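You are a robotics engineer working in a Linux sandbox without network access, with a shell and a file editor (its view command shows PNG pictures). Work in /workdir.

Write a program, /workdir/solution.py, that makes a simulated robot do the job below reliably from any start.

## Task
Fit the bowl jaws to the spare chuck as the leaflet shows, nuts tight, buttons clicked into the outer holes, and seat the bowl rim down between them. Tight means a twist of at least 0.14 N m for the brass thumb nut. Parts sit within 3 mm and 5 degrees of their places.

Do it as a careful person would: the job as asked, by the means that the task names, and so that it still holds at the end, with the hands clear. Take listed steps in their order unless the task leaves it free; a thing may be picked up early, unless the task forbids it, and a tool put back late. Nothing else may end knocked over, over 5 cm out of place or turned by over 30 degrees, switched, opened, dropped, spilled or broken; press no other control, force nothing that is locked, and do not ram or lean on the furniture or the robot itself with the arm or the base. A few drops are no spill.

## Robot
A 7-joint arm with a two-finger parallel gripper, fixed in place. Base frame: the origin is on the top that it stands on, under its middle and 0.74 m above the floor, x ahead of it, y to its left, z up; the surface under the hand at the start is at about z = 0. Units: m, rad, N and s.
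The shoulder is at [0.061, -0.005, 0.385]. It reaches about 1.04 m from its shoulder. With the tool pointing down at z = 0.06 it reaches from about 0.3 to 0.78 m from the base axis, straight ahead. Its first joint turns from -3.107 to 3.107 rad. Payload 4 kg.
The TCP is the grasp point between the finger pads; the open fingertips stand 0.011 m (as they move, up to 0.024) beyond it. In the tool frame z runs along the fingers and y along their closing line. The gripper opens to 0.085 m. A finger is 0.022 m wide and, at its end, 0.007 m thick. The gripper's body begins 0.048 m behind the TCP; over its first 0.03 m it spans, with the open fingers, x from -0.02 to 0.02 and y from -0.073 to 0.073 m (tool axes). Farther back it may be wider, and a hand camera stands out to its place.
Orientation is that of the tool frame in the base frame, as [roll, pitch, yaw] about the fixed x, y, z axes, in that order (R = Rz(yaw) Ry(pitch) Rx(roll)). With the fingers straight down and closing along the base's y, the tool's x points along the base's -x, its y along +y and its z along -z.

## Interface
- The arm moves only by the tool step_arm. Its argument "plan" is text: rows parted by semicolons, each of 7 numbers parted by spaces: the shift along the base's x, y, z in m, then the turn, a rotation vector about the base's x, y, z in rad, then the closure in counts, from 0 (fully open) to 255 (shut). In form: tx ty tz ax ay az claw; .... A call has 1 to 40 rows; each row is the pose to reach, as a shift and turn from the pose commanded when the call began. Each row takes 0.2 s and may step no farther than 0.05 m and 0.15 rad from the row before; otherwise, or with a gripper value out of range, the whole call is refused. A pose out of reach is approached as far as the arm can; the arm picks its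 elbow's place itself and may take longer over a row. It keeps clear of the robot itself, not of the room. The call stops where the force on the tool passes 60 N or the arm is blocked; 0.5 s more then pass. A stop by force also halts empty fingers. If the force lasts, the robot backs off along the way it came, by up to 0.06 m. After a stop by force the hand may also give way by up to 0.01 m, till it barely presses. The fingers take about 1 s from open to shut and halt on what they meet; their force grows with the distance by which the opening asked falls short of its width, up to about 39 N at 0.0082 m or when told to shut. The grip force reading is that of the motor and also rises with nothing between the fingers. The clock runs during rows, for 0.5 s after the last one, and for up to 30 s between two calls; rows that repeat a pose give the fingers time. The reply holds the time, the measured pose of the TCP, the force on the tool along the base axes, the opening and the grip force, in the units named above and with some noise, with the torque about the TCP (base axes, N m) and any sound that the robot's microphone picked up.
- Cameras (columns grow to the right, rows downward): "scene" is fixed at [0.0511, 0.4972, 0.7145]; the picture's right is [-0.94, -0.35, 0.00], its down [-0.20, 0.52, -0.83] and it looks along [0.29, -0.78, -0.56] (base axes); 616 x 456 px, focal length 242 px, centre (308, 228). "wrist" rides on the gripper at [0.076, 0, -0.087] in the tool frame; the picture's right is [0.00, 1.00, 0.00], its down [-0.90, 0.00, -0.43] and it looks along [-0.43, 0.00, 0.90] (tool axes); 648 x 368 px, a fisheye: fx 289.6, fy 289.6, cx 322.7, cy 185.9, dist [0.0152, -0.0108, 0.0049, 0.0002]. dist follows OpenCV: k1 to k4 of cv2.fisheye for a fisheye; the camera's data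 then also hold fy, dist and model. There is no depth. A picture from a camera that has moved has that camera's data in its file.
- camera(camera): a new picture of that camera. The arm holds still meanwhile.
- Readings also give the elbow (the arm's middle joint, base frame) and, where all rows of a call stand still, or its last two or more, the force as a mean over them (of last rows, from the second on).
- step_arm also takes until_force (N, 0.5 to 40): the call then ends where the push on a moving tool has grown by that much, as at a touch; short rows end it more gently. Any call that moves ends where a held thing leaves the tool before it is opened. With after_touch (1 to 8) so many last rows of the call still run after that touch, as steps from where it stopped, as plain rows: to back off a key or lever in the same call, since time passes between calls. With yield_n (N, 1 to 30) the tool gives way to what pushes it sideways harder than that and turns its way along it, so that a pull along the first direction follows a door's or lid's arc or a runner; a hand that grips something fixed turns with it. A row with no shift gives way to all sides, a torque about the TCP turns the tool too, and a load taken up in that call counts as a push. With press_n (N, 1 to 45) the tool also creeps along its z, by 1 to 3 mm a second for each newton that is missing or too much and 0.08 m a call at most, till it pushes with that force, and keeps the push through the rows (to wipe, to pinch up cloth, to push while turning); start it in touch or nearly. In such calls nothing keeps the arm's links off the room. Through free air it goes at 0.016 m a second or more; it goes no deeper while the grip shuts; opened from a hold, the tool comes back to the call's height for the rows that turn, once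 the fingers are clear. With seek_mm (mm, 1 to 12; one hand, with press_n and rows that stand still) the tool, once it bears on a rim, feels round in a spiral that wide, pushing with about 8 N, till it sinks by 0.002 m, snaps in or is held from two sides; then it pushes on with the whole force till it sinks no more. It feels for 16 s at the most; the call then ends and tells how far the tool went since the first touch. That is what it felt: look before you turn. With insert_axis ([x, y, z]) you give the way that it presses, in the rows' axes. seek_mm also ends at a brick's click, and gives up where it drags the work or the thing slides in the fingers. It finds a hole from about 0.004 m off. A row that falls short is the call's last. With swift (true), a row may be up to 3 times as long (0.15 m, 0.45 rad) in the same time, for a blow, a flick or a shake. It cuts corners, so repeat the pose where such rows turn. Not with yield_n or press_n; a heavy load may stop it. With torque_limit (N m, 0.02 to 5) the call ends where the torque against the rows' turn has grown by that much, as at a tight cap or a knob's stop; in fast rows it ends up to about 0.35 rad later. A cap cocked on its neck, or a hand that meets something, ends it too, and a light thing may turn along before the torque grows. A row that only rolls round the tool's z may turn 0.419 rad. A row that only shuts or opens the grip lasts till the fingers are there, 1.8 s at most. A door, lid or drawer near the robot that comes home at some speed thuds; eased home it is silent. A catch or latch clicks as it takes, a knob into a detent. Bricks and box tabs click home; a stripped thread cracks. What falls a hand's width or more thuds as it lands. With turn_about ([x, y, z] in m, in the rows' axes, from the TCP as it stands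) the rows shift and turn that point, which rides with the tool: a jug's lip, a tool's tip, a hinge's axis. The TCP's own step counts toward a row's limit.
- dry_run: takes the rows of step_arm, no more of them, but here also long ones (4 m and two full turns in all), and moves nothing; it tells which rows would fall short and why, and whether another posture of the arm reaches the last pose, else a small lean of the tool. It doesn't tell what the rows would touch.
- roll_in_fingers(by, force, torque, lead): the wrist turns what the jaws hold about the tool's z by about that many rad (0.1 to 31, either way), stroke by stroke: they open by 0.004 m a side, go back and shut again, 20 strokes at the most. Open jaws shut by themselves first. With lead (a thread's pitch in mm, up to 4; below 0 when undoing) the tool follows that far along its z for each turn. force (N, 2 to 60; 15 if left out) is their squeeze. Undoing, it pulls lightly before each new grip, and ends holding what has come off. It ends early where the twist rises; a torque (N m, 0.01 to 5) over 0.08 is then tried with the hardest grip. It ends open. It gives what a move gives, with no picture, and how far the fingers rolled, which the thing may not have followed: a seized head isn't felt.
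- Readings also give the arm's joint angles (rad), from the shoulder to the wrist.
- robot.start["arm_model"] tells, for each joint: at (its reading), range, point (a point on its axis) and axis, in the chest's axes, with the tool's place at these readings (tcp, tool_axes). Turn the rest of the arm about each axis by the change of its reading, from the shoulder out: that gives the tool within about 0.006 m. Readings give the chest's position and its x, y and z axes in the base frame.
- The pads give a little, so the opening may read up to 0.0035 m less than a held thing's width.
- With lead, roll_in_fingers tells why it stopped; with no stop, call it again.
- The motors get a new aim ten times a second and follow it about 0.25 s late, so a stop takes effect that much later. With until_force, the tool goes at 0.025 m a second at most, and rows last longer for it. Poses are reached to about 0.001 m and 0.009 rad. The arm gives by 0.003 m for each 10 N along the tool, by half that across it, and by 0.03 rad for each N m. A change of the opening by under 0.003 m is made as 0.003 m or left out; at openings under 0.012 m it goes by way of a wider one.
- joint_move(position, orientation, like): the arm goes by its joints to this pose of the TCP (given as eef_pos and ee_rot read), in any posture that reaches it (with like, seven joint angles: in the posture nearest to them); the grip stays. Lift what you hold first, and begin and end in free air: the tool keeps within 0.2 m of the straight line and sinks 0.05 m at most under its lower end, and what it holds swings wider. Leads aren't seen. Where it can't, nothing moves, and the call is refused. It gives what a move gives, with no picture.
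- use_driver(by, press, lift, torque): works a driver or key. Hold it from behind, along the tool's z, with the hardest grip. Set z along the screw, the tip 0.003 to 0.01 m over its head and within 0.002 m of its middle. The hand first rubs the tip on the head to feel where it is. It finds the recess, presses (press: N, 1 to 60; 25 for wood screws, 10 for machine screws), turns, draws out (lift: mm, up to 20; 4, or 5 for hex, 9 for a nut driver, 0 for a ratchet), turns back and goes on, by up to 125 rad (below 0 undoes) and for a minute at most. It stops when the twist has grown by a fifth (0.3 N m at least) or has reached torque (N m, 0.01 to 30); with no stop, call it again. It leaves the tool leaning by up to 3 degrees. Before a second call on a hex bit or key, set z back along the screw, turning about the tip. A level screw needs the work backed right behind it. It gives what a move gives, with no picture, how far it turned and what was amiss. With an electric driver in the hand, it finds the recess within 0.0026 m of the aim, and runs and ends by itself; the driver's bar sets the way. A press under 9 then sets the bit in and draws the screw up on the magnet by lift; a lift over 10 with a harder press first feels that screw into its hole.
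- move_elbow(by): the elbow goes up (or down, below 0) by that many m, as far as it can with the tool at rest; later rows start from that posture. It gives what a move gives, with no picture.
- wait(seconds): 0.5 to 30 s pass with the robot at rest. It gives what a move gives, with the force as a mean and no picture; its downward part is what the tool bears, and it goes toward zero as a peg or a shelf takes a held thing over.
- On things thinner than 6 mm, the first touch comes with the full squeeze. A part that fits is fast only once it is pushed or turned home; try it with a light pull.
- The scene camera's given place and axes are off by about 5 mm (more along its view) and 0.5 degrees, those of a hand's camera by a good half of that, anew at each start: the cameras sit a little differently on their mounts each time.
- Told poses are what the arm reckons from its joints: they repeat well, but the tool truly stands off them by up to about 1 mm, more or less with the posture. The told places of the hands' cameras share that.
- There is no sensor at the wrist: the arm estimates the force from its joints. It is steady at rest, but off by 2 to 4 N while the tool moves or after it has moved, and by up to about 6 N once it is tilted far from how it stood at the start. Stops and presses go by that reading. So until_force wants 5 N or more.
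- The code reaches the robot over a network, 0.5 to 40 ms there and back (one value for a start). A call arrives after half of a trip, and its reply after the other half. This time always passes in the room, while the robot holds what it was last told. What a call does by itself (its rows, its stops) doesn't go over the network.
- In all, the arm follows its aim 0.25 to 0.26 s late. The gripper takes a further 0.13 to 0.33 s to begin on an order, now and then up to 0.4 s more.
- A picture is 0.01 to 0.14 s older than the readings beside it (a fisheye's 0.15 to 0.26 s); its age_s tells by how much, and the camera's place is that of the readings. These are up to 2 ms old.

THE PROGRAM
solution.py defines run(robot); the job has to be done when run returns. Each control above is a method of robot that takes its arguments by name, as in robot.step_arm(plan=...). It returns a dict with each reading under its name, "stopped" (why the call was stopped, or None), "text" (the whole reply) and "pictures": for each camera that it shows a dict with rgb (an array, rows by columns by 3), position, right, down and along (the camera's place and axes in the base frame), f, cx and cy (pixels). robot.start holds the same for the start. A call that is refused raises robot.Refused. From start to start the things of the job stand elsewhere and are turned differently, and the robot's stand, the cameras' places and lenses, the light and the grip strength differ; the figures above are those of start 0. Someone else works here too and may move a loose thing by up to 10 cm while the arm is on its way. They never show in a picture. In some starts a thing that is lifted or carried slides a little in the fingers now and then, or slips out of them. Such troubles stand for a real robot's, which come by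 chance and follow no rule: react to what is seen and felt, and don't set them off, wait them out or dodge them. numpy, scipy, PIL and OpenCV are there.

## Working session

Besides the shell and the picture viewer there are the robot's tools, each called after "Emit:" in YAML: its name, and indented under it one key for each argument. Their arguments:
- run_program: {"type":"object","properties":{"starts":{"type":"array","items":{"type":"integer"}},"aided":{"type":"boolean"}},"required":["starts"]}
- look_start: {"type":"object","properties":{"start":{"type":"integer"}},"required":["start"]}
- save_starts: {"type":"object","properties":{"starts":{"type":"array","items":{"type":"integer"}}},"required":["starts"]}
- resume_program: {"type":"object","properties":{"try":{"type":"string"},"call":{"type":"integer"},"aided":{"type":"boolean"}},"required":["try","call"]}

Start 0 reads:
time_s: 0.0
eef_pos: [0.5364, -0.1115, 0.2758]
ee_rot: [-3.141, 0.0, -3.141]
contact_force: [0.1, -0.1, 0.0]
moment: [0.01, 0.01, 0.0]
finger_gap: 0.0851
grip_force: 0.1
joint angles: [0.269, 0.646, 0.824, 1.578, -0.506, 1.143, -2.471]
elbow: [0.309, 0.0611, 0.7181]
chest position: [0.0, 0.0, 0.3847]
chest axes: [[1.0, -0.0002, 0.0], [0.0002, 1.0, 0.0], [0.0, 0.0, 1.0]]
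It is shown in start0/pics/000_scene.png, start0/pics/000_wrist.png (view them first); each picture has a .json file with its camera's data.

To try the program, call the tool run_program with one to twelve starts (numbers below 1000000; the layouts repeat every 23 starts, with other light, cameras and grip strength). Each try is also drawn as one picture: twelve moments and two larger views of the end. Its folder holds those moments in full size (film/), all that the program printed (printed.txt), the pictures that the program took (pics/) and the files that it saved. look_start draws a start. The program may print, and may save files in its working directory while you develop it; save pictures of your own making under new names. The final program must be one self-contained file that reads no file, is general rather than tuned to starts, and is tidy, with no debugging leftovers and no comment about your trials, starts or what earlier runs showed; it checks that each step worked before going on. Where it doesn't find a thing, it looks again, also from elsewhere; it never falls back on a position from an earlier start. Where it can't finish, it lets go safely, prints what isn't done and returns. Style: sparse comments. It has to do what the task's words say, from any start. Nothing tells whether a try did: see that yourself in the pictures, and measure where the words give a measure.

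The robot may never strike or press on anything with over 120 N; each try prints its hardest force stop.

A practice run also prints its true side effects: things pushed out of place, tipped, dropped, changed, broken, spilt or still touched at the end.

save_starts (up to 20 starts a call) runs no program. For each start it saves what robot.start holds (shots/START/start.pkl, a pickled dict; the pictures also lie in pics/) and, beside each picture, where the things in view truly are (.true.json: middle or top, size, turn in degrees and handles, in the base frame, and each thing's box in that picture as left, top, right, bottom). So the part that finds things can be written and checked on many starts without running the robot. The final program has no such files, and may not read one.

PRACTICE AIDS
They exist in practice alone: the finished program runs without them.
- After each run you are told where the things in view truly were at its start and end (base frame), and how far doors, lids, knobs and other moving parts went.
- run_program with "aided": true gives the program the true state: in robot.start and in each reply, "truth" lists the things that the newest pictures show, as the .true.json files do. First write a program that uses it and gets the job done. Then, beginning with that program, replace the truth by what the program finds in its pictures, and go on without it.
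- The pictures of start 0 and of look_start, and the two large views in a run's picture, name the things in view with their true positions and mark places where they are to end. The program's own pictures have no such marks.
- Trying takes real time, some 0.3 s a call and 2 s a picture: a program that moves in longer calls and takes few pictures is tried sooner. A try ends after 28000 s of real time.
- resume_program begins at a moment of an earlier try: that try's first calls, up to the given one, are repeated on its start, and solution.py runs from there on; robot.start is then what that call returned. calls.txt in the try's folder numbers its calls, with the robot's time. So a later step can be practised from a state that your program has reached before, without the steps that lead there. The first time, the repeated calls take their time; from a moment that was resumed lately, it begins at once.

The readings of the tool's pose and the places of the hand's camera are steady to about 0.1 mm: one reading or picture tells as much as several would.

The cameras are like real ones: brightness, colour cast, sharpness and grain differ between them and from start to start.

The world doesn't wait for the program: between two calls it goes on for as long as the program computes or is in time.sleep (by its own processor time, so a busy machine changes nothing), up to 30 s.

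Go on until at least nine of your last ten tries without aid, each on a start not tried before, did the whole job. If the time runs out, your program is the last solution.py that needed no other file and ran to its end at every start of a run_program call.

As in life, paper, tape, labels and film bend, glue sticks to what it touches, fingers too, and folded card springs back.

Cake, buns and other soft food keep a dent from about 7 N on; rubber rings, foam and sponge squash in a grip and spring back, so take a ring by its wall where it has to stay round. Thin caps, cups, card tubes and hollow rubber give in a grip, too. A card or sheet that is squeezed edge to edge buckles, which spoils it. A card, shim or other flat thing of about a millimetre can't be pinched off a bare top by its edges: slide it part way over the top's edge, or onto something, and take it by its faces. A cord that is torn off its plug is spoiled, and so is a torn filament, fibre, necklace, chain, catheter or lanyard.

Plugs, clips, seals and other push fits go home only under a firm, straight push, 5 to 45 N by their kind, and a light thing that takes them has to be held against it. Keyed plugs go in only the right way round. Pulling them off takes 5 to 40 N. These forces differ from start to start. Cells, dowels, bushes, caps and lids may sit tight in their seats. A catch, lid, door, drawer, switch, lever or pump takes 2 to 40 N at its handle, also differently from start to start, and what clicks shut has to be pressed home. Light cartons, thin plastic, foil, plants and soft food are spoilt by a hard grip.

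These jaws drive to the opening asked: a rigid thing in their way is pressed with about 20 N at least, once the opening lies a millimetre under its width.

```bash
cd /workdir; ls -laR . | head -50; cat start0/pics/*.json; nproc; free -g; python3 -c "import cv2, scipy, numpy; print(cv2.__version__, scipy.__version__, numpy.__version__)"; pip list 2>/dev/null
```

```text
.:
total 16
drwxr-xr-x  4 agent agent 4096 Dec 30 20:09 .
drwxr-xr-x 22 root  root  4096 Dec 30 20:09 ..
drwxr-xr-x  2 agent agent 4096 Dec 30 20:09 pics
drwxr-xr-x  3 agent agent 4096 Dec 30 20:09 start0

./pics:
total 8
drwxr-xr-x 2 agent agent 4096 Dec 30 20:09 .
drwxr-xr-x 4 agent agent 4096 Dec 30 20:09 ..

./start0:
total 12
drwxr-xr-x 3 agent agent 4096 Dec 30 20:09 .
drwxr-xr-x 4 agent agent 4096 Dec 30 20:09 ..
drwxr-xr-x 2 agent agent 4096 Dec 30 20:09 pics

./start0/pics:
total 800
drwxr-xr-x 2 agent agent   4096 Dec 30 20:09 .
drwxr-xr-x 3 agent agent   4096 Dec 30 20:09 ..
-rw-r--r-- 1 agent agent    198 Jan  1  1970 000_scene.json
-rw-r--r-- 1 agent agent 425703 Jan  1  1970 000_scene.png
-rw-r--r-- 1 agent agent    272 Jan  1  1970 000_wrist.json
-rw-r--r-- 1 agent agent 373503 Jan  1  1970 000_wrist.png
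{"position": [0.0511, 0.4972, 0.7145], "right": [-0.9357, -0.3528, 0.0], "down": [-0.1973, 0.5233, -0.829], "along": [0.2925, -0.7757, -0.5592], "f": 241.7, "cx": 308.0, "cy": 228.0, "age_s": 0.035}{"position": [0.4606, -0.1112, 0.363], "right": [-0.0002, 1.0, 0.0025], "down": [0.9026, -0.0008, 0.4304], "along": [0.4304, 0.0023, -0.9026], "f": 289.6, "cx": 322.7, "cy": 185.9, "fy": 289.6, "dist": [0.0152, -0.0108, 0.0049, 0.0002], "model": "fisheye", "age_s": 0.212}2
               total        used        free      shared  buff/cache   available
Mem:               3           0           3           0           0           3
Swap:              0           0           0
4.12.0 1.16.1 2.3.5
```

View /workdir/start0/pics/000_scene.png

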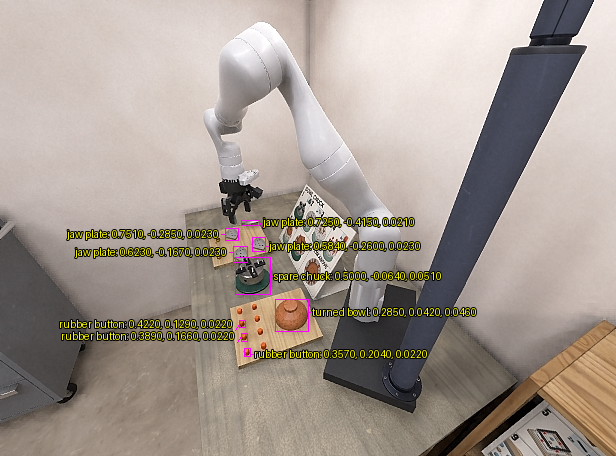

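View /workdir/start0/pics/000_wrist.png

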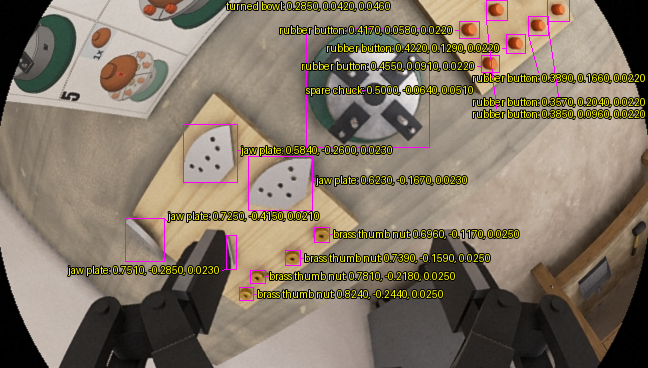

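Emit:
save_starts:
  starts: [0,1,2,3,4,5,6,7,8,9,10,11]

```text
shots/0: start.pkl, pics/000_scene.true.json, pics/000_wrist.true.json
shots/1: start.pkl, pics/000_scene.true.json, pics/000_wrist.true.json
shots/2: start.pkl, pics/000_scene.true.json, pics/000_wrist.true.json
shots/3: start.pkl, pics/000_scene.true.json, pics/000_wrist.true.json
shots/4: start.pkl, pics/000_scene.true.json, pics/000_wrist.true.json
shots/5: start.pkl, pics/000_scene.true.json, pics/000_wrist.true.json
shots/6: start.pkl, pics/000_scene.true.json, pics/000_wrist.true.json
shots/7: start.pkl, pics/000_scene.true.json, pics/000_wrist.true.json
shots/8: start.pkl, pics/000_scene.true.json, pics/000_wrist.true.json
shots/9: start.pkl, pics/000_scene.true.json, pics/000_wrist.true.json
shots/10: start.pkl, pics/000_scene.true.json, pics/000_wrist.true.json
shots/11: start.pkl, pics/000_scene.true.json, pics/000_wrist.true.json
```

Emit:
look_start:
  start: 1

```text
time_s: 0.0
eef_pos: [0.5812, 0.0533, 0.2716]
ee_rot: [3.141, 0.001, 3.14]
contact_force: [0.0, 0.0, 0.0]
moment: [-0.01, 0.0, -0.02]
finger_gap: 0.0852
grip_force: 0.1
joint angles: [-0.394, 0.826, -0.956, 1.408, 0.684, 1.257, 2.524]
elbow: [0.3391, -0.1249, 0.674]
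chest position: [0.0002, 0.0, 0.3848]
chest axes: [[1.0, -0.0002, 0.0], [0.0002, 1.0, 0.0], [0.0, 0.0, 1.0]]
pictures: runs/002_start1/pics/000_scene.png, runs/002_start1/pics/000_wrist.png
```

```bash
cd /workdir; cat shots/0/pics/000_scene.true.json; echo; cat shots/0/pics/000_wrist.true.json; echo; python3 -c "
import pickle
d=pickle.load(open('shots/0/start.pkl','rb'))
for k,v in d.items():
    if k=='pictures':
        for c,p in v.items(): print(c,{a:(b if a!='rgb' else b.shape) for a,b in p.items()})
    else: print(k,v)
"
```

```text
{"time_s": 0.0, "things": [{"name": "spare chuck", "centre": [0.5, -0.064, 0.051], "size": [0.14, 0.14, 0.102], "yaw": 139.0, "tilt": 0, "foot_top_z": [0.0, 0.102], "box": [235, 257, 270, 294]}, {"name": "jaw plate", "centre": [0.751, -0.285, 0.023], "size": [0.107, 0.059, 0.01], "yaw": 135.0, "tilt": 0, "foot_top_z": [0.018, 0.028], "box": [225, 228, 238, 240]}, {"name": "jaw plate", "centre": [0.623, -0.167, 0.023], "size": [0.107, 0.059, 0.01], "yaw": 126.0, "tilt": 0, "foot_top_z": [0.018, 0.028], "box": [233, 246, 247, 262]}, {"name": "jaw plate", "centre": [0.725, -0.415, 0.021], "size": [0.107, 0.059, 0.01], "yaw": 12.0, "tilt": 29, "foot_top_z": [-0.011, 0.052], "box": [241, 220, 259, 225]}, {"name": "jaw plate", "centre": [0.584, -0.26, 0.023], "size": [0.107, 0.059, 0.01], "yaw": 135.0, "tilt": 0, "foot_top_z": [0.018, 0.028], "box": [252, 237, 265, 251]}, {"name": "turned bowl", "centre": [0.285, 0.042, 0.046], "size": [0.112, 0.112, 0.056], "yaw": 131.0, "tilt": 0, "foot_top_z": [0.018, 0.074], "box": [275, 299, 308, 331]}, {"name": "brass thumb nut", "centre": [0.824, -0.244, 0.025], "size": [0.021, 0.021, 0.014], "yaw": 135.0, "tilt": 0, "foot_top_z": [0.018, 0.032]}, {"name": "rubber button", "centre": [0.455, 0.091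, 0.022], "size": [0.016, 0.016, 0.025], "yaw": 131.0, "tilt": 0, "foot_top_z": [0.009, 0.034]}, {"name": "rubber button", "centre": [0.422, 0.129, 0.022], "size": [0.016, 0.016, 0.025], "yaw": 131.0, "tilt": 0, "foot_top_z": [0.009, 0.034], "box": [239, 320, 245, 327]}, {"name": "brass thumb nut", "centre": [0.781, -0.218, 0.025], "size": [0.021, 0.021, 0.014], "yaw": -97.0, "tilt": 0, "foot_top_z": [0.018, 0.032]}, {"name": "rubber button", "centre": [0.389, 0.166, 0.022], "size": [0.016, 0.016, 0.025], "yaw": 131.0, "tilt": 0, "foot_top_z": [0.009, 0.034], "box": [241, 333, 247, 341]}, {"name": "rubber button", "centre": [0.357, 0.204, 0.022], "size": [0.016, 0.016, 0.025], "yaw": 131.0, "tilt": 0, "foot_top_z": [0.009, 0.034], "box": [244, 348, 250, 356]}, {"name": "brass thumb nut", "centre": [0.739, -0.159, 0.025], "size": [0.021, 0.021, 0.014], "yaw": 135.0, "tilt": 0, "foot_top_z": [0.018, 0.032]}, {"name": "rubber button", "centre": [0.417, 0.058, 0.022], "size": [0.016, 0.016, 0.025], "yaw": 131.0, "tilt": 0, "foot_top_z": [0.009, 0.034]}, {"name": "rubber button", "centre": [0.385, 0.096, 0.022], "size": [0.016, 0.016, 0.025], "yaw": 131.0, "tilt": 0, "foot_top_z": [0.009, 0.034]}, {"name": "brass thumb nut", "centre": [0.696, -0.117, 0.025], "size": [0.021, 0.021, 0.014], "yaw": 135.0, "tilt": 0, "foot_top_z": [0.018, 0.032]}]}
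{"time_s": 0.0, "things": [{"name": "spare chuck", "centre": [0.5, -0.064, 0.051], "size": [0.14, 0.14, 0.102], "yaw": 139.0, "tilt": 0, "foot_top_z": [0.0, 0.102], "box": [306, 28, 429, 147]}, {"name": "jaw plate", "centre": [0.751, -0.285, 0.023], "size": [0.107, 0.059, 0.01], "yaw": 135.0, "tilt": 0, "foot_top_z": [0.018, 0.028], "box": [226, 235, 236, 269]}, {"name": "jaw plate", "centre": [0.623, -0.167, 0.023], "size": [0.107, 0.059, 0.01], "yaw": 126.0, "tilt": 0, "foot_top_z": [0.018, 0.028], "box": [248, 156, 312, 210]}, {"name": "jaw plate", "centre": [0.725, -0.415, 0.021], "size": [0.107, 0.059, 0.01], "yaw": 12.0, "tilt": 29, "foot_top_z": [-0.011, 0.052], "box": [125, 218, 164, 261]}, {"name": "jaw plate", "centre": [0.584, -0.26, 0.023], "size": [0.107, 0.059, 0.01], "yaw": 135.0, "tilt": 0, "foot_top_z": [0.018, 0.028], "box": [183, 124, 237, 182]}, {"name": "turned bowl", "centre": [0.285, 0.042, 0.046], "size": [0.112, 0.112, 0.056], "yaw": 131.0, "tilt": 0, "foot_top_z": [0.018, 0.074], "box": [397, -123, 524, -12]}, {"name": "brass thumb nut", "centre": [0.824, -0.244, 0.025], "size": [0.021, 0.021, 0.014], "yaw": 135.0, "tilt": 0, "foot_top_z": [0.018, 0.032], "box": [239, 287, 253, 300]}, {"name": "rubber button", "centre": [0.455, 0.091, 0.022], "size": [0.016, 0.016, 0.025], "yaw": 131.0, "tilt": 0, "foot_top_z": [0.009, 0.034], "box": [481, 55, 499, 72]}, {"name": "rubber button", "centre": [0.422, 0.129, 0.022], "size": [0.016, 0.016, 0.025], "yaw": 131.0, "tilt": 0, "foot_top_z": [0.009, 0.034], "box": [506, 34, 525, 53]}, {"name": "brass thumb nut", "centre": [0.781, -0.218, 0.025], "size": [0.021, 0.021, 0.014], "yaw": -97.0, "tilt": 0, "foot_top_z": [0.018, 0.032], "box": [250, 270, 265, 283]}, {"name": "rubber button", "centre": [0.389, 0.166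, 0.022], "size": [0.016, 0.016, 0.025], "yaw": 131.0, "tilt": 0, "foot_top_z": [0.009, 0.034], "box": [528, 16, 548, 35]}, {"name": "rubber button", "centre": [0.357, 0.204, 0.022], "size": [0.016, 0.016, 0.025], "yaw": 131.0, "tilt": 0, "foot_top_z": [0.009, 0.034], "box": [547, -1, 569, 21]}, {"name": "brass thumb nut", "centre": [0.739, -0.159, 0.025], "size": [0.021, 0.021, 0.014], "yaw": 135.0, "tilt": 0, "foot_top_z": [0.018, 0.032], "box": [285, 250, 300, 265]}, {"name": "rubber button", "centre": [0.417, 0.058, 0.022], "size": [0.016, 0.016, 0.025], "yaw": 131.0, "tilt": 0, "foot_top_z": [0.009, 0.034], "box": [459, 21, 479, 38]}, {"name": "rubber button", "centre": [0.385, 0.096, 0.022], "size": [0.016, 0.016, 0.025], "yaw": 131.0, "tilt": 0, "foot_top_z": [0.009, 0.034], "box": [486, 0, 507, 20]}, {"name": "brass thumb nut", "centre": [0.696, -0.117, 0.025], "size": [0.021, 0.021, 0.014], "yaw": 135.0, "tilt": 0, "foot_top_z": [0.018, 0.032], "box": [314, 227, 329, 242]}]}
stopped None
text time_s: 0.0
eef_pos: [0.5364, -0.1115, 0.2758]
ee_rot: [-3.141, 0.0, -3.141]
contact_force: [0.1, -0.1, 0.0]
moment: [0.01, 0.01, 0.0]
finger_gap: 0.0851
grip_force: 0.1
joint angles: [0.269, 0.646, 0.824, 1.578, -0.506, 1.143, -2.471]
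elbow: [0.309, 0.0611, 0.7181]
chest position: [0.0, 0.0, 0.3847]
chest axes: [[1.0, -0.0002, 0.0], [0.0002, 1.0, 0.0], [0.0, 0.0, 1.0]]
time_s 0.0
eef_pos [0.5364, -0.1115, 0.2758]
ee_rot [-3.141, 0.0, -3.141]
contact_force [0.1, -0.1, 0.0]
moment [0.01, 0.01, 0.0]
finger_gap 0.0851
grip_force 0.1
joint angles [0.269, 0.646, 0.824, 1.578, -0.506, 1.143, -2.471]
elbow [0.309, 0.0611, 0.7181]
chest position [0.0, 0.0, 0.3847]
chest axes [[1.0, -0.0002, 0.0], [0.0002, 1.0, 0.0], [0.0, 0.0, 1.0]]
scene {'position': array([0.0511, 0.4972, 0.7145]), 'right': array([-0.9357, -0.3528,  0.    ]), 'down': array([-0.1973,  0.5233, -0.829 ]), 'along': array([ 0.2925, -0.7757, -0.5592]), 'f': 241.7, 'cx': 308.0, 'cy': 228.0, 'age_s': 0.035, 'rgb': (456, 616, 3)}
wrist {'position': array([ 0.4606, -0.1112,  0.363 ]), 'right': array([-2.0e-04,  1.0e+00,  2.5e-03]), 'down': array([ 9.026e-01, -8.000e-04,  4.304e-01]), 'along': array([ 0.4304,  0.0023, -0.9026]), 'f': 289.6, 'cx': 322.7, 'cy': 185.9, 'fy': 289.6, 'dist': array([ 0.0152, -0.0108,  0.0049,  0.0002]), 'model': 'fisheye', 'age_s': 0.212, 'rgb': (368, 648, 3)}
arm_model {'at': [0.26808, 0.6449, 0.82449, 1.57795, -0.50649, 1.14389, -2.47104], 'range': [[-3.05433, 3.05433], [-2.19911, 2.19911], [-3.05433, 3.05433], [0.03491, 2.53073], [-3.05433, 3.05433], [-2.04204, 2.04204], [-3.05433, 3.05433]], 'point': [[0.06, 0.0, -0.1283], [0.0614, -0.0052, 0.0], [0.1851, 0.0222, 0.1682], [0.3095, 0.0608, 0.3335], [0.4606, -0.0519, 0.2444], [0.5363, -0.1117, 0.2006], [0.5365, -0.1115, 0.0331]], 'axis': [[0.0, 0.0, 1.0], [-0.2648, 0.9643, 0.0], [-0.5797, -0.1592, -0.7991], [0.386, 0.81, -0.4414], [-0.7134, 0.5655, 0.4138], [0.6213, 0.7836, 0.0003], [-0.0004, -0.0001, 1.0]], 'slides': [False, False, False, False, False, False, False], 'tcp':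 [0.5365, -0.1115, -0.1089], 'tool_axes': [[-1.0, -0.0002, -0.0004], [-0.0002, 1.0, 0.0001], [0.0004, 0.0001, -1.0]]}
```

View /workdir/runs/002_start1/pics/000_scene.png

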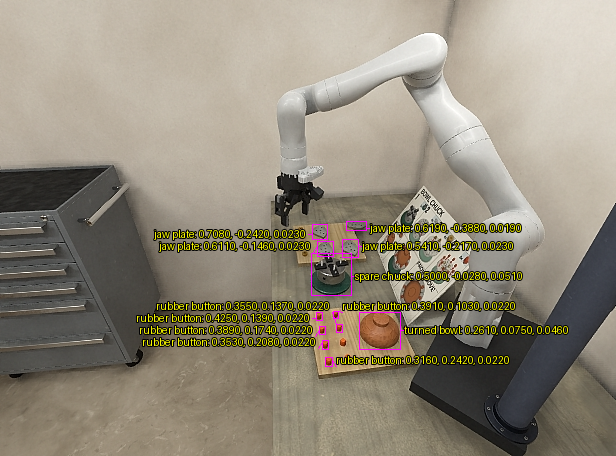

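View /workdir/runs/002_start1/pics/000_wrist.png

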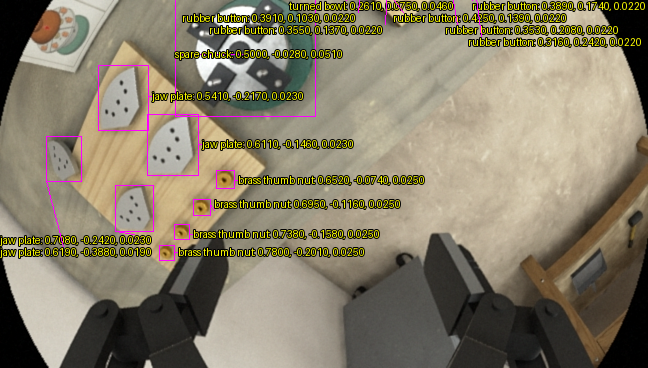

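```bash
cd /workdir; cat > showtruth.py <<'E'
import json,sys,pickle
for s in sys.argv[1:]:
    seen={}
    for c in ('scene','wrist'):
        for t in json.load(open(f'shots/{s}/pics/000_{c}.true.json'))['things']:
            seen[(t['name'],tuple(t['centre']))]=t
    d=pickle.load(open(f'shots/{s}/start.pkl','rb'))
    print('== start',s,d['eef_pos'],d['chest position'],d['pictures']['scene']['position'],d['pictures']['scene']['f'],d['pictures']['wrist']['f'],d['pictures']['wrist']['rgb'].shape, d['pictures']['wrist']['position']-d['eef_pos'])
    for k in sorted(seen):
        t=seen[k]
        print('  ',t['name'],t['centre'],t['size'],t['yaw'],t['tilt'],t['foot_top_z'],{a:b for a,b in t.items() if a not in('name','centre','size','yaw','tilt','foot_top_z','box')} or '')
E
python3 showtruth.py 0 1 2 3 4 5 6 7 8 9 10 11
```

```text
== start 0 [0.5364, -0.1115, 0.2758] [0.0, 0.0, 0.3847] [0.0511 0.4972 0.7145] 241.7 289.6 (368, 648, 3) [-0.0758  0.0003  0.0872]
   brass thumb nut [0.696, -0.117, 0.025] [0.021, 0.021, 0.014] 135.0 0 [0.018, 0.032] 
   brass thumb nut [0.739, -0.159, 0.025] [0.021, 0.021, 0.014] 135.0 0 [0.018, 0.032] 
   brass thumb nut [0.781, -0.218, 0.025] [0.021, 0.021, 0.014] -97.0 0 [0.018, 0.032] 
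   brass thumb nut [0.824, -0.244, 0.025] [0.021, 0.021, 0.014] 135.0 0 [0.018, 0.032] 
   jaw plate [0.584, -0.26, 0.023] [0.107, 0.059, 0.01] 135.0 0 [0.018, 0.028] 
   jaw plate [0.623, -0.167, 0.023] [0.107, 0.059, 0.01] 126.0 0 [0.018, 0.028] 
   jaw plate [0.725, -0.415, 0.021] [0.107, 0.059, 0.01] 12.0 29 [-0.011, 0.052] 
   jaw plate [0.751, -0.285, 0.023] [0.107, 0.059, 0.01] 135.0 0 [0.018, 0.028] 
   rubber button [0.357, 0.204, 0.022] [0.016, 0.016, 0.025] 131.0 0 [0.009, 0.034] 
   rubber button [0.385, 0.096, 0.022] [0.016, 0.016, 0.025] 131.0 0 [0.009, 0.034] 
   rubber button [0.389, 0.166, 0.022] [0.016, 0.016, 0.025] 131.0 0 [0.009, 0.034] 
   rubber button [0.417, 0.058, 0.022] [0.016, 0.016, 0.025] 131.0 0 [0.009, 0.034] 
   rubber button [0.422, 0.129, 0.022] [0.016, 0.016, 0.025] 131.0 0 [0.009, 0.034] 
   rubber button [0.455, 0.091, 0.022] [0.016, 0.016, 0.025] 131.0 0 [0.009, 0.034] 
   spare chuck [0.5, -0.064, 0.051] [0.14, 0.14, 0.102] 139.0 0 [0.0, 0.102] 
   turned bowl [0.285, 0.042, 0.046] [0.112, 0.112, 0.056] 131.0 0 [0.018, 0.074] 
== start 1 [0.5812, 0.0533, 0.2716] [0.0002, 0.0, 0.3848] [0.0519 0.6477 0.7146] 303.2 289.6 (368, 648, 3) [-0.076   0.0001  0.0867]
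   brass thumb nut [0.652, -0.074, 0.025] [0.021, 0.021, 0.014] 135.0 0 [0.018, 0.032] 
   brass thumb nut [0.695, -0.116, 0.025] [0.021, 0.021, 0.014] 135.0 0 [0.018, 0.032] 
   brass thumb nut [0.738, -0.158, 0.025] [0.021, 0.021, 0.014] 135.0 0 [0.018, 0.032] 
   brass thumb nut [0.78, -0.201, 0.025] [0.021, 0.021, 0.014] 135.0 0 [0.018, 0.032] 
   jaw plate [0.541, -0.217, 0.023] [0.107, 0.059, 0.01] 135.0 0 [0.018, 0.028] 
   jaw plate [0.611, -0.146, 0.023] [0.107, 0.059, 0.01] 135.0 0 [0.018, 0.028] 
   jaw plate [0.619, -0.388, 0.019] [0.107, 0.059, 0.01] 62.0 15 [-0.002, 0.039] 
   jaw plate [0.708, -0.242, 0.023] [0.107, 0.059, 0.01] 135.0 0 [0.018, 0.028] 
   rubber button [0.316, 0.242, 0.022] [0.016, 0.016, 0.025] 137.0 0 [0.009, 0.034] 
   rubber button [0.353, 0.208, 0.022] [0.016, 0.016, 0.025] 137.0 0 [0.009, 0.034] 
   rubber button [0.355, 0.137, 0.022] [0.016, 0.016, 0.025] 137.0 0 [0.009, 0.034] 
   rubber button [0.389, 0.174, 0.022] [0.016, 0.016, 0.025] 137.0 0 [0.009, 0.034] 
   rubber button [0.391, 0.103, 0.022] [0.016, 0.016, 0.025] 137.0 0 [0.009, 0.034] 
   rubber button [0.425, 0.139, 0.022] [0.016, 0.016, 0.025] 137.0 0 [0.009, 0.034] 
   spare chuck [0.5, -0.028, 0.051] [0.14, 0.14, 0.102] -39.0 0 [0.0, 0.102] 
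   turned bowl [0.261, 0.075, 0.046] [0.112, 0.112, 0.056] 137.0 0 [0.018, 0.074] 
== start 2 [0.4804, 0.0192, 0.3761] [0.0001, 0.0, 0.3848] [0.0513 0.4972 0.5547] 254.9 289.6 (368, 648, 3) [-0.0769  0.0002  0.0869]
   brass thumb nut [0.701, -0.184, 0.025] [0.021, 0.021, 0.014] 134.0 0 [0.018, 0.032] 
   brass thumb nut [0.743, -0.227, 0.025] [0.021, 0.021, 0.014] 134.0 0 [0.018, 0.032] 
   brass thumb nut [0.787, -0.286, 0.025] [0.021, 0.021, 0.014] 149.0 0 [0.018, 0.032] 
   brass thumb nut [0.826, -0.314, 0.025] [0.021, 0.021, 0.014] 134.0 0 [0.018, 0.032] 
   jaw plate [0.584, -0.302, 0.023] [0.107, 0.059, 0.01] 141.0 0 [0.018, 0.028] 
   jaw plate [0.646, -0.499, 0.015] [0.107, 0.059, 0.01] -60.0 17 [-0.003, 0.032] 
   jaw plate [0.658, -0.255, 0.023] [0.107, 0.059, 0.01] 134.0 0 [0.018, 0.028] 
   jaw plate [0.752, -0.353, 0.023] [0.107, 0.059, 0.01] 134.0 0 [0.018, 0.028] 
   rubber button [0.343, 0.135, 0.022] [0.016, 0.016, 0.025] 135.0 0 [0.009, 0.034] 
   rubber button [0.378, 0.028, 0.022] [0.016, 0.016, 0.025] 135.0 0 [0.009, 0.034] 
   rubber button [0.379, 0.099, 0.022] [0.016, 0.016, 0.025] 135.0 0 [0.009, 0.034] 
   rubber button [0.413, -0.007, 0.022] [0.016, 0.016, 0.025] 135.0 0 [0.009, 0.034] 
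   rubber button [0.414, 0.064, 0.022] [0.016, 0.016, 0.025] 135.0 0 [0.009, 0.034] 
   rubber button [0.449, 0.028, 0.022] [0.016, 0.016, 0.025] 135.0 0 [0.009, 0.034] 
   spare chuck [0.525, -0.105, 0.051] [0.14, 0.14, 0.102] 137.0 0 [0.0, 0.102] 
   turned bowl [0.282, -0.031, 0.046] [0.112, 0.112, 0.056] 135.0 0 [0.018, 0.074] 
== start 3 [0.5389, -0.0681, 0.3242] [-0.0001, -0.0001, 0.3847] [0.0522 0.4989 0.7144] 264.4 289.6 (368, 648, 3) [-7.56e-02  1.00e-04  8.74e-02]
   brass thumb nut [0.661, -0.081, 0.025] [0.021, 0.021, 0.014] 135.0 0 [0.018, 0.032] 
   brass thumb nut [0.724, -0.126, 0.025] [0.021, 0.021, 0.014] 13.0 0 [0.018, 0.032] 
   brass thumb nut [0.746, -0.166, 0.025] [0.021, 0.021, 0.014] 135.0 0 [0.018, 0.032] 
   brass thumb nut [0.786, -0.185, 0.025] [0.021, 0.021, 0.014] 87.0 0 [0.018, 0.032] 
   jaw plate [0.549, -0.225, 0.023] [0.107, 0.059, 0.01] 135.0 0 [0.018, 0.028] 
   jaw plate [0.62, -0.154, 0.023] [0.107, 0.059, 0.01] 135.0 0 [0.018, 0.028] 
   jaw plate [0.641, -0.413, 0.018] [0.107, 0.059, 0.01] 71.0 15 [-0.002, 0.039] 
   jaw plate [0.716, -0.25, 0.023] [0.107, 0.059, 0.01] 135.0 0 [0.018, 0.028] 
   rubber button [0.313, 0.244, 0.022] [0.016, 0.016, 0.025] 139.0 0 [0.009, 0.034] 
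   rubber button [0.351, 0.211, 0.022] [0.016, 0.016, 0.025] 139.0 0 [0.009, 0.034] 
   rubber button [0.356, 0.14, 0.022] [0.016, 0.016, 0.025] 139.0 0 [0.009, 0.034] 
   rubber button [0.389, 0.178, 0.022] [0.016, 0.016, 0.025] 139.0 0 [0.009, 0.034] 
   rubber button [0.393, 0.108, 0.022] [0.016, 0.016, 0.025] 139.0 0 [0.009, 0.034] 
   rubber button [0.426, 0.145, 0.022] [0.016, 0.016, 0.025] 139.0 0 [0.009, 0.034] 
   spare chuck [0.494, -0.029, 0.051] [0.14, 0.14, 0.102] 122.0 0 [0.0, 0.102] 
   turned bowl [0.265, 0.074, 0.046] [0.112, 0.112, 0.056] 139.0 0 [0.018, 0.074] 
== start 4 [0.5324, -0.1088, 0.3691] [0.0002, -0.0001, 0.3848] [0.3992 0.6473 0.7142] 318.4 289.6 (368, 648, 3) [-0.0766  0.0003  0.0872]
   brass thumb nut [0.697, -0.117, 0.025] [0.021, 0.021, 0.014] 135.0 0 [0.018, 0.032] 
   brass thumb nut [0.739, -0.159, 0.025] [0.021, 0.021, 0.014] 135.0 0 [0.018, 0.032] 
   brass thumb nut [0.767, -0.186, 0.025] [0.021, 0.021, 0.014] -93.0 0 [0.018, 0.032] 
   brass thumb nut [0.824, -0.244, 0.025] [0.021, 0.021, 0.014] 135.0 0 [0.018, 0.032] 
   jaw plate [0.584, -0.26, 0.023] [0.107, 0.059, 0.01] 135.0 0 [0.018, 0.028] 
   jaw plate [0.655, -0.189, 0.023] [0.107, 0.059, 0.01] 135.0 0 [0.018, 0.028] 
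   jaw plate [0.661, -0.364, 0.023] [0.107, 0.059, 0.01] 25.0 0 [0.018, 0.028] 
   jaw plate [0.751, -0.285, 0.023] [0.107, 0.059, 0.01] 135.0 0 [0.018, 0.028] 
   rubber button [0.355, 0.211, 0.022] [0.016, 0.016, 0.025] 139.0 0 [0.009, 0.034] 
   rubber button [0.393, 0.179, 0.022] [0.016, 0.016, 0.025] 139.0 0 [0.009, 0.034] 
   rubber button [0.398, 0.108, 0.022] [0.016, 0.016, 0.025] 139.0 0 [0.009, 0.034] 
   rubber button [0.431, 0.146, 0.022] [0.016, 0.016, 0.025] 139.0 0 [0.009, 0.034] 
   rubber button [0.436, 0.075, 0.022] [0.016, 0.016, 0.025] 139.0 0 [0.009, 0.034] 
   rubber button [0.469, 0.113, 0.022] [0.016, 0.016, 0.025] 139.0 0 [0.009, 0.034] 
   spare chuck [0.519, -0.069, 0.051] [0.14, 0.14, 0.102] -7.0 0 [0.0, 0.102] 
   turned bowl [0.307, 0.041, 0.046] [0.112, 0.112, 0.056] 139.0 0 [0.018, 0.074] 
== start 5 [0.5273, -0.1101, 0.2709] [-0.0, -0.0, 0.3846] [0.4005 0.4975 0.554 ] 293.1 289.6 (368, 648, 3) [-0.0764 -0.0005  0.0874]
   brass thumb nut [0.316, -0.286, 0.025] [0.021, 0.021, 0.014] -105.0 0 [0.018, 0.032] 
   brass thumb nut [0.373, -0.229, 0.025] [0.021, 0.021, 0.014] 38.0 0 [0.018, 0.032] 
   brass thumb nut [0.42, -0.192, 0.025] [0.021, 0.021, 0.014] 38.0 0 [0.018, 0.032] 
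   brass thumb nut [0.467, -0.155, 0.025] [0.021, 0.021, 0.014] 38.0 0 [0.018, 0.032] 
   jaw plate [0.18, -0.08, 0.02] [0.107, 0.059, 0.01] -104.0 29 [-0.012, 0.053] 
   jaw plate [0.23, -0.233, 0.02] [0.107, 0.059, 0.01] -140.0 17 [0.0, 0.041] 
   jaw plate [0.376, -0.025, 0.023] [0.107, 0.059, 0.01] -145.0 0 [0.018, 0.028] 
   jaw plate [0.409, -0.112, 0.023] [0.107, 0.059, 0.01] -160.0 0 [0.018, 0.028] 
   rubber button [0.633, 0.145, 0.022] [0.016, 0.016, 0.025] 37.0 0 [0.009, 0.034] 
   rubber button [0.663, 0.105, 0.022] [0.016, 0.016, 0.025] 37.0 0 [0.009, 0.034] 
   rubber button [0.673, 0.175, 0.022] [0.016, 0.016, 0.025] 37.0 0 [0.009, 0.034] 
   rubber button [0.703, 0.135, 0.022] [0.016, 0.016, 0.025] 37.0 0 [0.009, 0.034] 
   rubber button [0.743, 0.165, 0.022] [0.016, 0.016, 0.025] 37.0 0 [0.009, 0.034] 
   rubber button [0.783, 0.194, 0.022] [0.016, 0.016, 0.025] 37.0 0 [0.009, 0.034] 
   spare chuck [0.501, 0.074, 0.051] [0.14, 0.14, 0.102] -123.0 0 [0.0, 0.102] 
   turned bowl [0.628, 0.278, 0.046] [0.112, 0.112, 0.056] 37.0 0 [0.018, 0.074] 
== start 6 [0.0279, -0.4588, 0.3198] [-0.0001, 0.0, 0.3848] [ 0.3991 -0.6488  0.7132] 287.2 289.6 (368, 648, 3) [-0.0758 -0.0004  0.087 ]
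   brass thumb nut [0.399, -0.619, 0.025] [0.021, 0.021, 0.014] -91.0 0 [0.018, 0.032] 
   brass thumb nut [0.41, -0.705, 0.025] [0.021, 0.021, 0.014] 90.0 0 [0.018, 0.032] 
   brass thumb nut [0.41, -0.585, 0.025] [0.021, 0.021, 0.014] 90.0 0 [0.018, 0.032] 
   brass thumb nut [0.41, -0.525, 0.025] [0.021, 0.021, 0.014] 90.0 0 [0.018, 0.032] 
   jaw plate [0.221, -0.72, 0.023] [0.107, 0.059, 0.01] 122.0 0 [0.018, 0.028] 
   jaw plate [0.229, -0.547, 0.023] [0.107, 0.059, 0.01] 90.0 0 [0.018, 0.028] 
   jaw plate [0.329, -0.683, 0.023] [0.107, 0.059, 0.01] 90.0 0 [0.018, 0.028] 
   jaw plate [0.329, -0.547, 0.023] [0.107, 0.059, 0.01] 90.0 0 [0.018, 0.028] 
   rubber button [0.347, -0.205, 0.022] [0.016, 0.016, 0.025] 89.0 0 [0.009, 0.034] 
   rubber button [0.347, -0.155, 0.022] [0.016, 0.016, 0.025] 89.0 0 [0.009, 0.034] 
   rubber button [0.397, -0.206, 0.022] [0.016, 0.016, 0.025] 89.0 0 [0.009, 0.034] 
   rubber button [0.397, -0.156, 0.022] [0.016, 0.016, 0.025] 89.0 0 [0.009, 0.034] 
   rubber button [0.398, -0.106, 0.022] [0.016, 0.016, 0.025] 89.0 0 [0.009, 0.034] 
   rubber button [0.399, -0.056, 0.022] [0.016, 0.016, 0.025] 89.0 0 [0.009, 0.034] 
   spare chuck [0.294, -0.357, 0.051] [0.14, 0.14, 0.102] -45.0 0 [0.0, 0.102] 
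   turned bowl [0.238, -0.129, 0.046] [0.112, 0.112, 0.056] 89.0 0 [0.018, 0.074] 
== start 7 [0.3254, 0.2672, 0.3181] [-0.0002, 0.0002, 0.3846] [0.3995 0.647  0.5545] 284.6 289.6 (368, 648, 3) [-0.0766 -0.0004  0.0867]
   brass thumb nut [0.712, -0.119, 0.025] [0.021, 0.021, 0.014] 128.0 0 [0.018, 0.032] 
   brass thumb nut [0.748, -0.166, 0.025] [0.021, 0.021, 0.014] 128.0 0 [0.018, 0.032] 
   brass thumb nut [0.764, -0.212, 0.025] [0.021, 0.021, 0.014] 159.0 0 [0.018, 0.032] 
   brass thumb nut [0.821, -0.261, 0.025] [0.021, 0.021, 0.014] 128.0 0 [0.018, 0.032] 
   jaw plate [0.582, -0.246, 0.023] [0.107, 0.059, 0.01] 128.0 0 [0.018, 0.028] 
   jaw plate [0.637, -0.438, 0.015] [0.107, 0.059, 0.01] 113.0 19 [-0.004, 0.034] 
   jaw plate [0.661, -0.185, 0.023] [0.107, 0.059, 0.01] 128.0 0 [0.018, 0.028] 
   jaw plate [0.744, -0.293, 0.023] [0.107, 0.059, 0.01] 128.0 0 [0.018, 0.028] 
   rubber button [0.361, 0.219, 0.022] [0.016, 0.016, 0.025] 135.0 0 [0.009, 0.034] 
   rubber button [0.396, 0.113, 0.022] [0.016, 0.016, 0.025] 135.0 0 [0.009, 0.034] 
   rubber button [0.396, 0.184, 0.022] [0.016, 0.016, 0.025] 135.0 0 [0.009, 0.034] 
   rubber button [0.431, 0.078, 0.022] [0.016, 0.016, 0.025] 135.0 0 [0.009, 0.034] 
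   rubber button [0.431, 0.148, 0.022] [0.016, 0.016, 0.025] 135.0 0 [0.009, 0.034] 
   rubber button [0.467, 0.113, 0.022] [0.016, 0.016, 0.025] 135.0 0 [0.009, 0.034] 
   spare chuck [0.489, -0.047, 0.051] [0.14, 0.14, 0.102] 144.0 0 [0.0, 0.102] 
   turned bowl [0.301, 0.053, 0.046] [0.112, 0.112, 0.056] 135.0 0 [0.018, 0.074] 
== start 8 [0.506, -0.1983, 0.2934] [-0.0001, 0.0002, 0.3848] [ 0.4011 -0.6476  0.5541] 291.5 289.6 (368, 648, 3) [-0.0767 -0.0002  0.087 ]
   brass thumb nut [0.626, -0.258, 0.025] [0.021, 0.021, 0.014] 135.0 0 [0.018, 0.032] 
   brass thumb nut [0.668, -0.301, 0.025] [0.021, 0.021, 0.014] 135.0 0 [0.018, 0.032] 
   brass thumb nut [0.711, -0.343, 0.025] [0.021, 0.021, 0.014] 135.0 0 [0.018, 0.032] 
   brass thumb nut [0.757, -0.37, 0.025] [0.021, 0.021, 0.014] -87.0 0 [0.018, 0.032] 
   jaw plate [0.504, -0.375, 0.023] [0.107, 0.059, 0.01] -24.0 0 [0.018, 0.028] 
   jaw plate [0.584, -0.331, 0.023] [0.107, 0.059, 0.01] 135.0 0 [0.018, 0.028] 
   jaw plate [0.596, -0.466, 0.023] [0.107, 0.059, 0.01] -43.0 0 [0.018, 0.028] 
   jaw plate [0.68, -0.427, 0.023] [0.107, 0.059, 0.01] 135.0 0 [0.018, 0.028] 
   rubber button [0.292, 0.069, 0.022] [0.016, 0.016, 0.025] 135.0 0 [0.009, 0.034] 
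   rubber button [0.328, -0.037, 0.022] [0.016, 0.016, 0.025] 135.0 0 [0.009, 0.034] 
   rubber button [0.328, 0.033, 0.022] [0.016, 0.016, 0.025] 135.0 0 [0.009, 0.034] 
   rubber button [0.363, -0.073, 0.022] [0.016, 0.016, 0.025] 135.0 0 [0.009, 0.034] 
   rubber button [0.363, -0.002, 0.022] [0.016, 0.016, 0.025] 135.0 0 [0.009, 0.034] 
   rubber button [0.398, -0.038, 0.022] [0.016, 0.016, 0.025] 135.0 0 [0.009, 0.034] 
   spare chuck [0.458, -0.183, 0.051] [0.14, 0.14, 0.102] 119.0 0 [0.0, 0.102] 
   turned bowl [0.232, -0.097, 0.046] [0.112, 0.112, 0.056] 135.0 0 [0.018, 0.074] 
== start 9 [0.4939, -0.2267, 0.3588] [0.0, -0.0001, 0.3847] [0.0501 0.6472 0.7141] 293.0 289.6 (368, 648, 3) [-0.0761 -0.0006  0.0871]
   brass thumb nut [0.726, -0.154, 0.025] [0.021, 0.021, 0.014] 136.0 0 [0.018, 0.032] 
   brass thumb nut [0.769, -0.196, 0.025] [0.021, 0.021, 0.014] 136.0 0 [0.018, 0.032] 
   brass thumb nut [0.813, -0.237, 0.025] [0.021, 0.021, 0.014] 136.0 0 [0.018, 0.032] 
   brass thumb nut [0.84, -0.283, 0.025] [0.021, 0.021, 0.014] -146.0 0 [0.018, 0.032] 
   jaw plate [0.617, -0.3, 0.023] [0.107, 0.059, 0.01] 136.0 0 [0.018, 0.028] 
   jaw plate [0.686, -0.228, 0.023] [0.107, 0.059, 0.01] 136.0 0 [0.018, 0.028] 
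   jaw plate [0.755, -0.461, 0.02] [0.107, 0.059, 0.01] 98.0 23 [-0.009, 0.049] 
   jaw plate [0.784, -0.322, 0.023] [0.107, 0.059, 0.01] 136.0 0 [0.018, 0.028] 
   rubber button [0.391, 0.181, 0.022] [0.016, 0.016, 0.025] 140.0 0 [0.009, 0.034] 
   rubber button [0.43, 0.149, 0.022] [0.016, 0.016, 0.025] 140.0 0 [0.009, 0.034] 
   rubber button [0.436, 0.079, 0.022] [0.016, 0.016, 0.025] 140.0 0 [0.009, 0.034] 
   rubber button [0.468, 0.117, 0.022] [0.016, 0.016, 0.025] 140.0 0 [0.009, 0.034] 
   rubber button [0.475, 0.047, 0.022] [0.016, 0.016, 0.025] 140.0 0 [0.009, 0.034] 
   rubber button [0.507, 0.085, 0.022] [0.016, 0.016, 0.025] 140.0 0 [0.009, 0.034] 
   spare chuck [0.562, -0.095, 0.051] [0.14, 0.14, 0.102] 149.0 0 [0.0, 0.102] 
   turned bowl [0.347, 0.01, 0.046] [0.112, 0.112, 0.056] 140.0 0 [0.018, 0.074] 
== start 10 [0.5175, 0.1657, 0.3602] [0.0001, -0.0001, 0.3847] [ 0.4014 -0.4958  0.5527] 257.1 289.6 (368, 648, 3) [-0.0761  0.0002  0.0871]
   brass thumb nut [0.661, -0.081, 0.025] [0.021, 0.021, 0.014] 135.0 0 [0.018, 0.032] 
   brass thumb nut [0.704, -0.124, 0.025] [0.021, 0.021, 0.014] 135.0 0 [0.018, 0.032] 
   brass thumb nut [0.746, -0.166, 0.025] [0.021, 0.021, 0.014] 135.0 0 [0.018, 0.032] 
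   brass thumb nut [0.778, -0.188, 0.025] [0.021, 0.021, 0.014] -23.0 0 [0.018, 0.032] 
   jaw plate [0.549, -0.225, 0.023] [0.107, 0.059, 0.01] 135.0 0 [0.018, 0.028] 
   jaw plate [0.62, -0.154, 0.023] [0.107, 0.059, 0.01] 135.0 0 [0.018, 0.028] 
   jaw plate [0.661, -0.367, 0.023] [0.107, 0.059, 0.01] 106.0 0 [0.018, 0.028] 
   jaw plate [0.716, -0.25, 0.023] [0.107, 0.059, 0.01] 135.0 0 [0.018, 0.028] 
   rubber button [0.315, 0.237, 0.022] [0.016, 0.016, 0.025] 136.0 0 [0.009, 0.034] 
   rubber button [0.351, 0.202, 0.022] [0.016, 0.016, 0.025] 136.0 0 [0.009, 0.034] 
   rubber button [0.352, 0.132, 0.022] [0.016, 0.016, 0.025] 136.0 0 [0.009, 0.034] 
   rubber button [0.387, 0.168, 0.022] [0.016, 0.016, 0.025] 136.0 0 [0.009, 0.034] 
   rubber button [0.388, 0.097, 0.022] [0.016, 0.016, 0.025] 136.0 0 [0.009, 0.034] 
   rubber button [0.423, 0.133, 0.022] [0.016, 0.016, 0.025] 136.0 0 [0.009, 0.034] 
   spare chuck [0.501, -0.013, 0.051] [0.14, 0.14, 0.102] 115.0 0 [0.0, 0.102] 
   turned bowl [0.258, 0.07, 0.046] [0.112, 0.112, 0.056] 136.0 0 [0.018, 0.074] 
== start 11 [0.5095, 0.1892, 0.3592] [0.0002, -0.0, 0.3847] [0.2219 0.4977 0.5545] 292.7 289.6 (368, 648, 3) [-0.0766  0.0005  0.0868]
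   brass thumb nut [0.696, -0.117, 0.025] [0.021, 0.021, 0.014] 135.0 0 [0.018, 0.032] 
   brass thumb nut [0.739, -0.159, 0.025] [0.021, 0.021, 0.014] 135.0 0 [0.018, 0.032] 
   brass thumb nut [0.781, -0.202, 0.025] [0.021, 0.021, 0.014] 135.0 0 [0.018, 0.032] 
   brass thumb nut [0.824, -0.244, 0.025] [0.021, 0.021, 0.014] 135.0 0 [0.018, 0.032] 
   jaw plate [0.584, -0.26, 0.023] [0.107, 0.059, 0.01] 135.0 0 [0.018, 0.028] 
   jaw plate [0.596, -0.407, 0.005] [0.107, 0.059, 0.01] -39.0 0 [0.0, 0.01] 
   jaw plate [0.655, -0.189, 0.023] [0.107, 0.059, 0.01] 135.0 0 [0.018, 0.028] 
   jaw plate [0.751, -0.285, 0.023] [0.107, 0.059, 0.01] 135.0 0 [0.018, 0.028] 
   rubber button [0.361, 0.222, 0.022] [0.016, 0.016, 0.025] 136.0 0 [0.009, 0.034] 
   rubber button [0.397, 0.187, 0.022] [0.016, 0.016, 0.025] 136.0 0 [0.009, 0.034] 
   rubber button [0.398, 0.116, 0.022] [0.016, 0.016, 0.025] 136.0 0 [0.009, 0.034] 
   rubber button [0.433, 0.152, 0.022] [0.016, 0.016, 0.025] 136.0 0 [0.009, 0.034] 
   rubber button [0.434, 0.081, 0.022] [0.016, 0.016, 0.025] 136.0 0 [0.009, 0.034] 
   rubber button [0.469, 0.117, 0.022] [0.016, 0.016, 0.025] 136.0 0 [0.009, 0.034] 
   spare chuck [0.51, -0.047, 0.051] [0.14, 0.14, 0.102] 149.0 0 [0.0, 0.102] 
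   turned bowl [0.304, 0.054, 0.046] [0.112, 0.112, 0.056] 136.0 0 [0.018, 0.074] 
```

Emit:
save_starts:
  starts: [12,13,14,15,16,17,18,19,20,21,22]

```text
shots/12: start.pkl, pics/000_scene.true.json, pics/000_wrist.true.json
shots/13: start.pkl, pics/000_scene.true.json, pics/000_wrist.true.json
shots/14: start.pkl, pics/000_scene.true.json, pics/000_wrist.true.json
shots/15: start.pkl, pics/000_scene.true.json, pics/000_wrist.true.json
shots/16: start.pkl, pics/000_scene.true.json, pics/000_wrist.true.json
shots/17: start.pkl, pics/000_scene.true.json, pics/000_wrist.true.json
shots/18: start.pkl, pics/000_scene.true.json, pics/000_wrist.true.json
shots/19: start.pkl, pics/000_scene.true.json, pics/000_wrist.true.json
shots/20: start.pkl, pics/000_scene.true.json, pics/000_wrist.true.json
shots/21: start.pkl, pics/000_scene.true.json, pics/000_wrist.true.json
shots/22: start.pkl, pics/000_scene.true.json, pics/000_wrist.true.json
```

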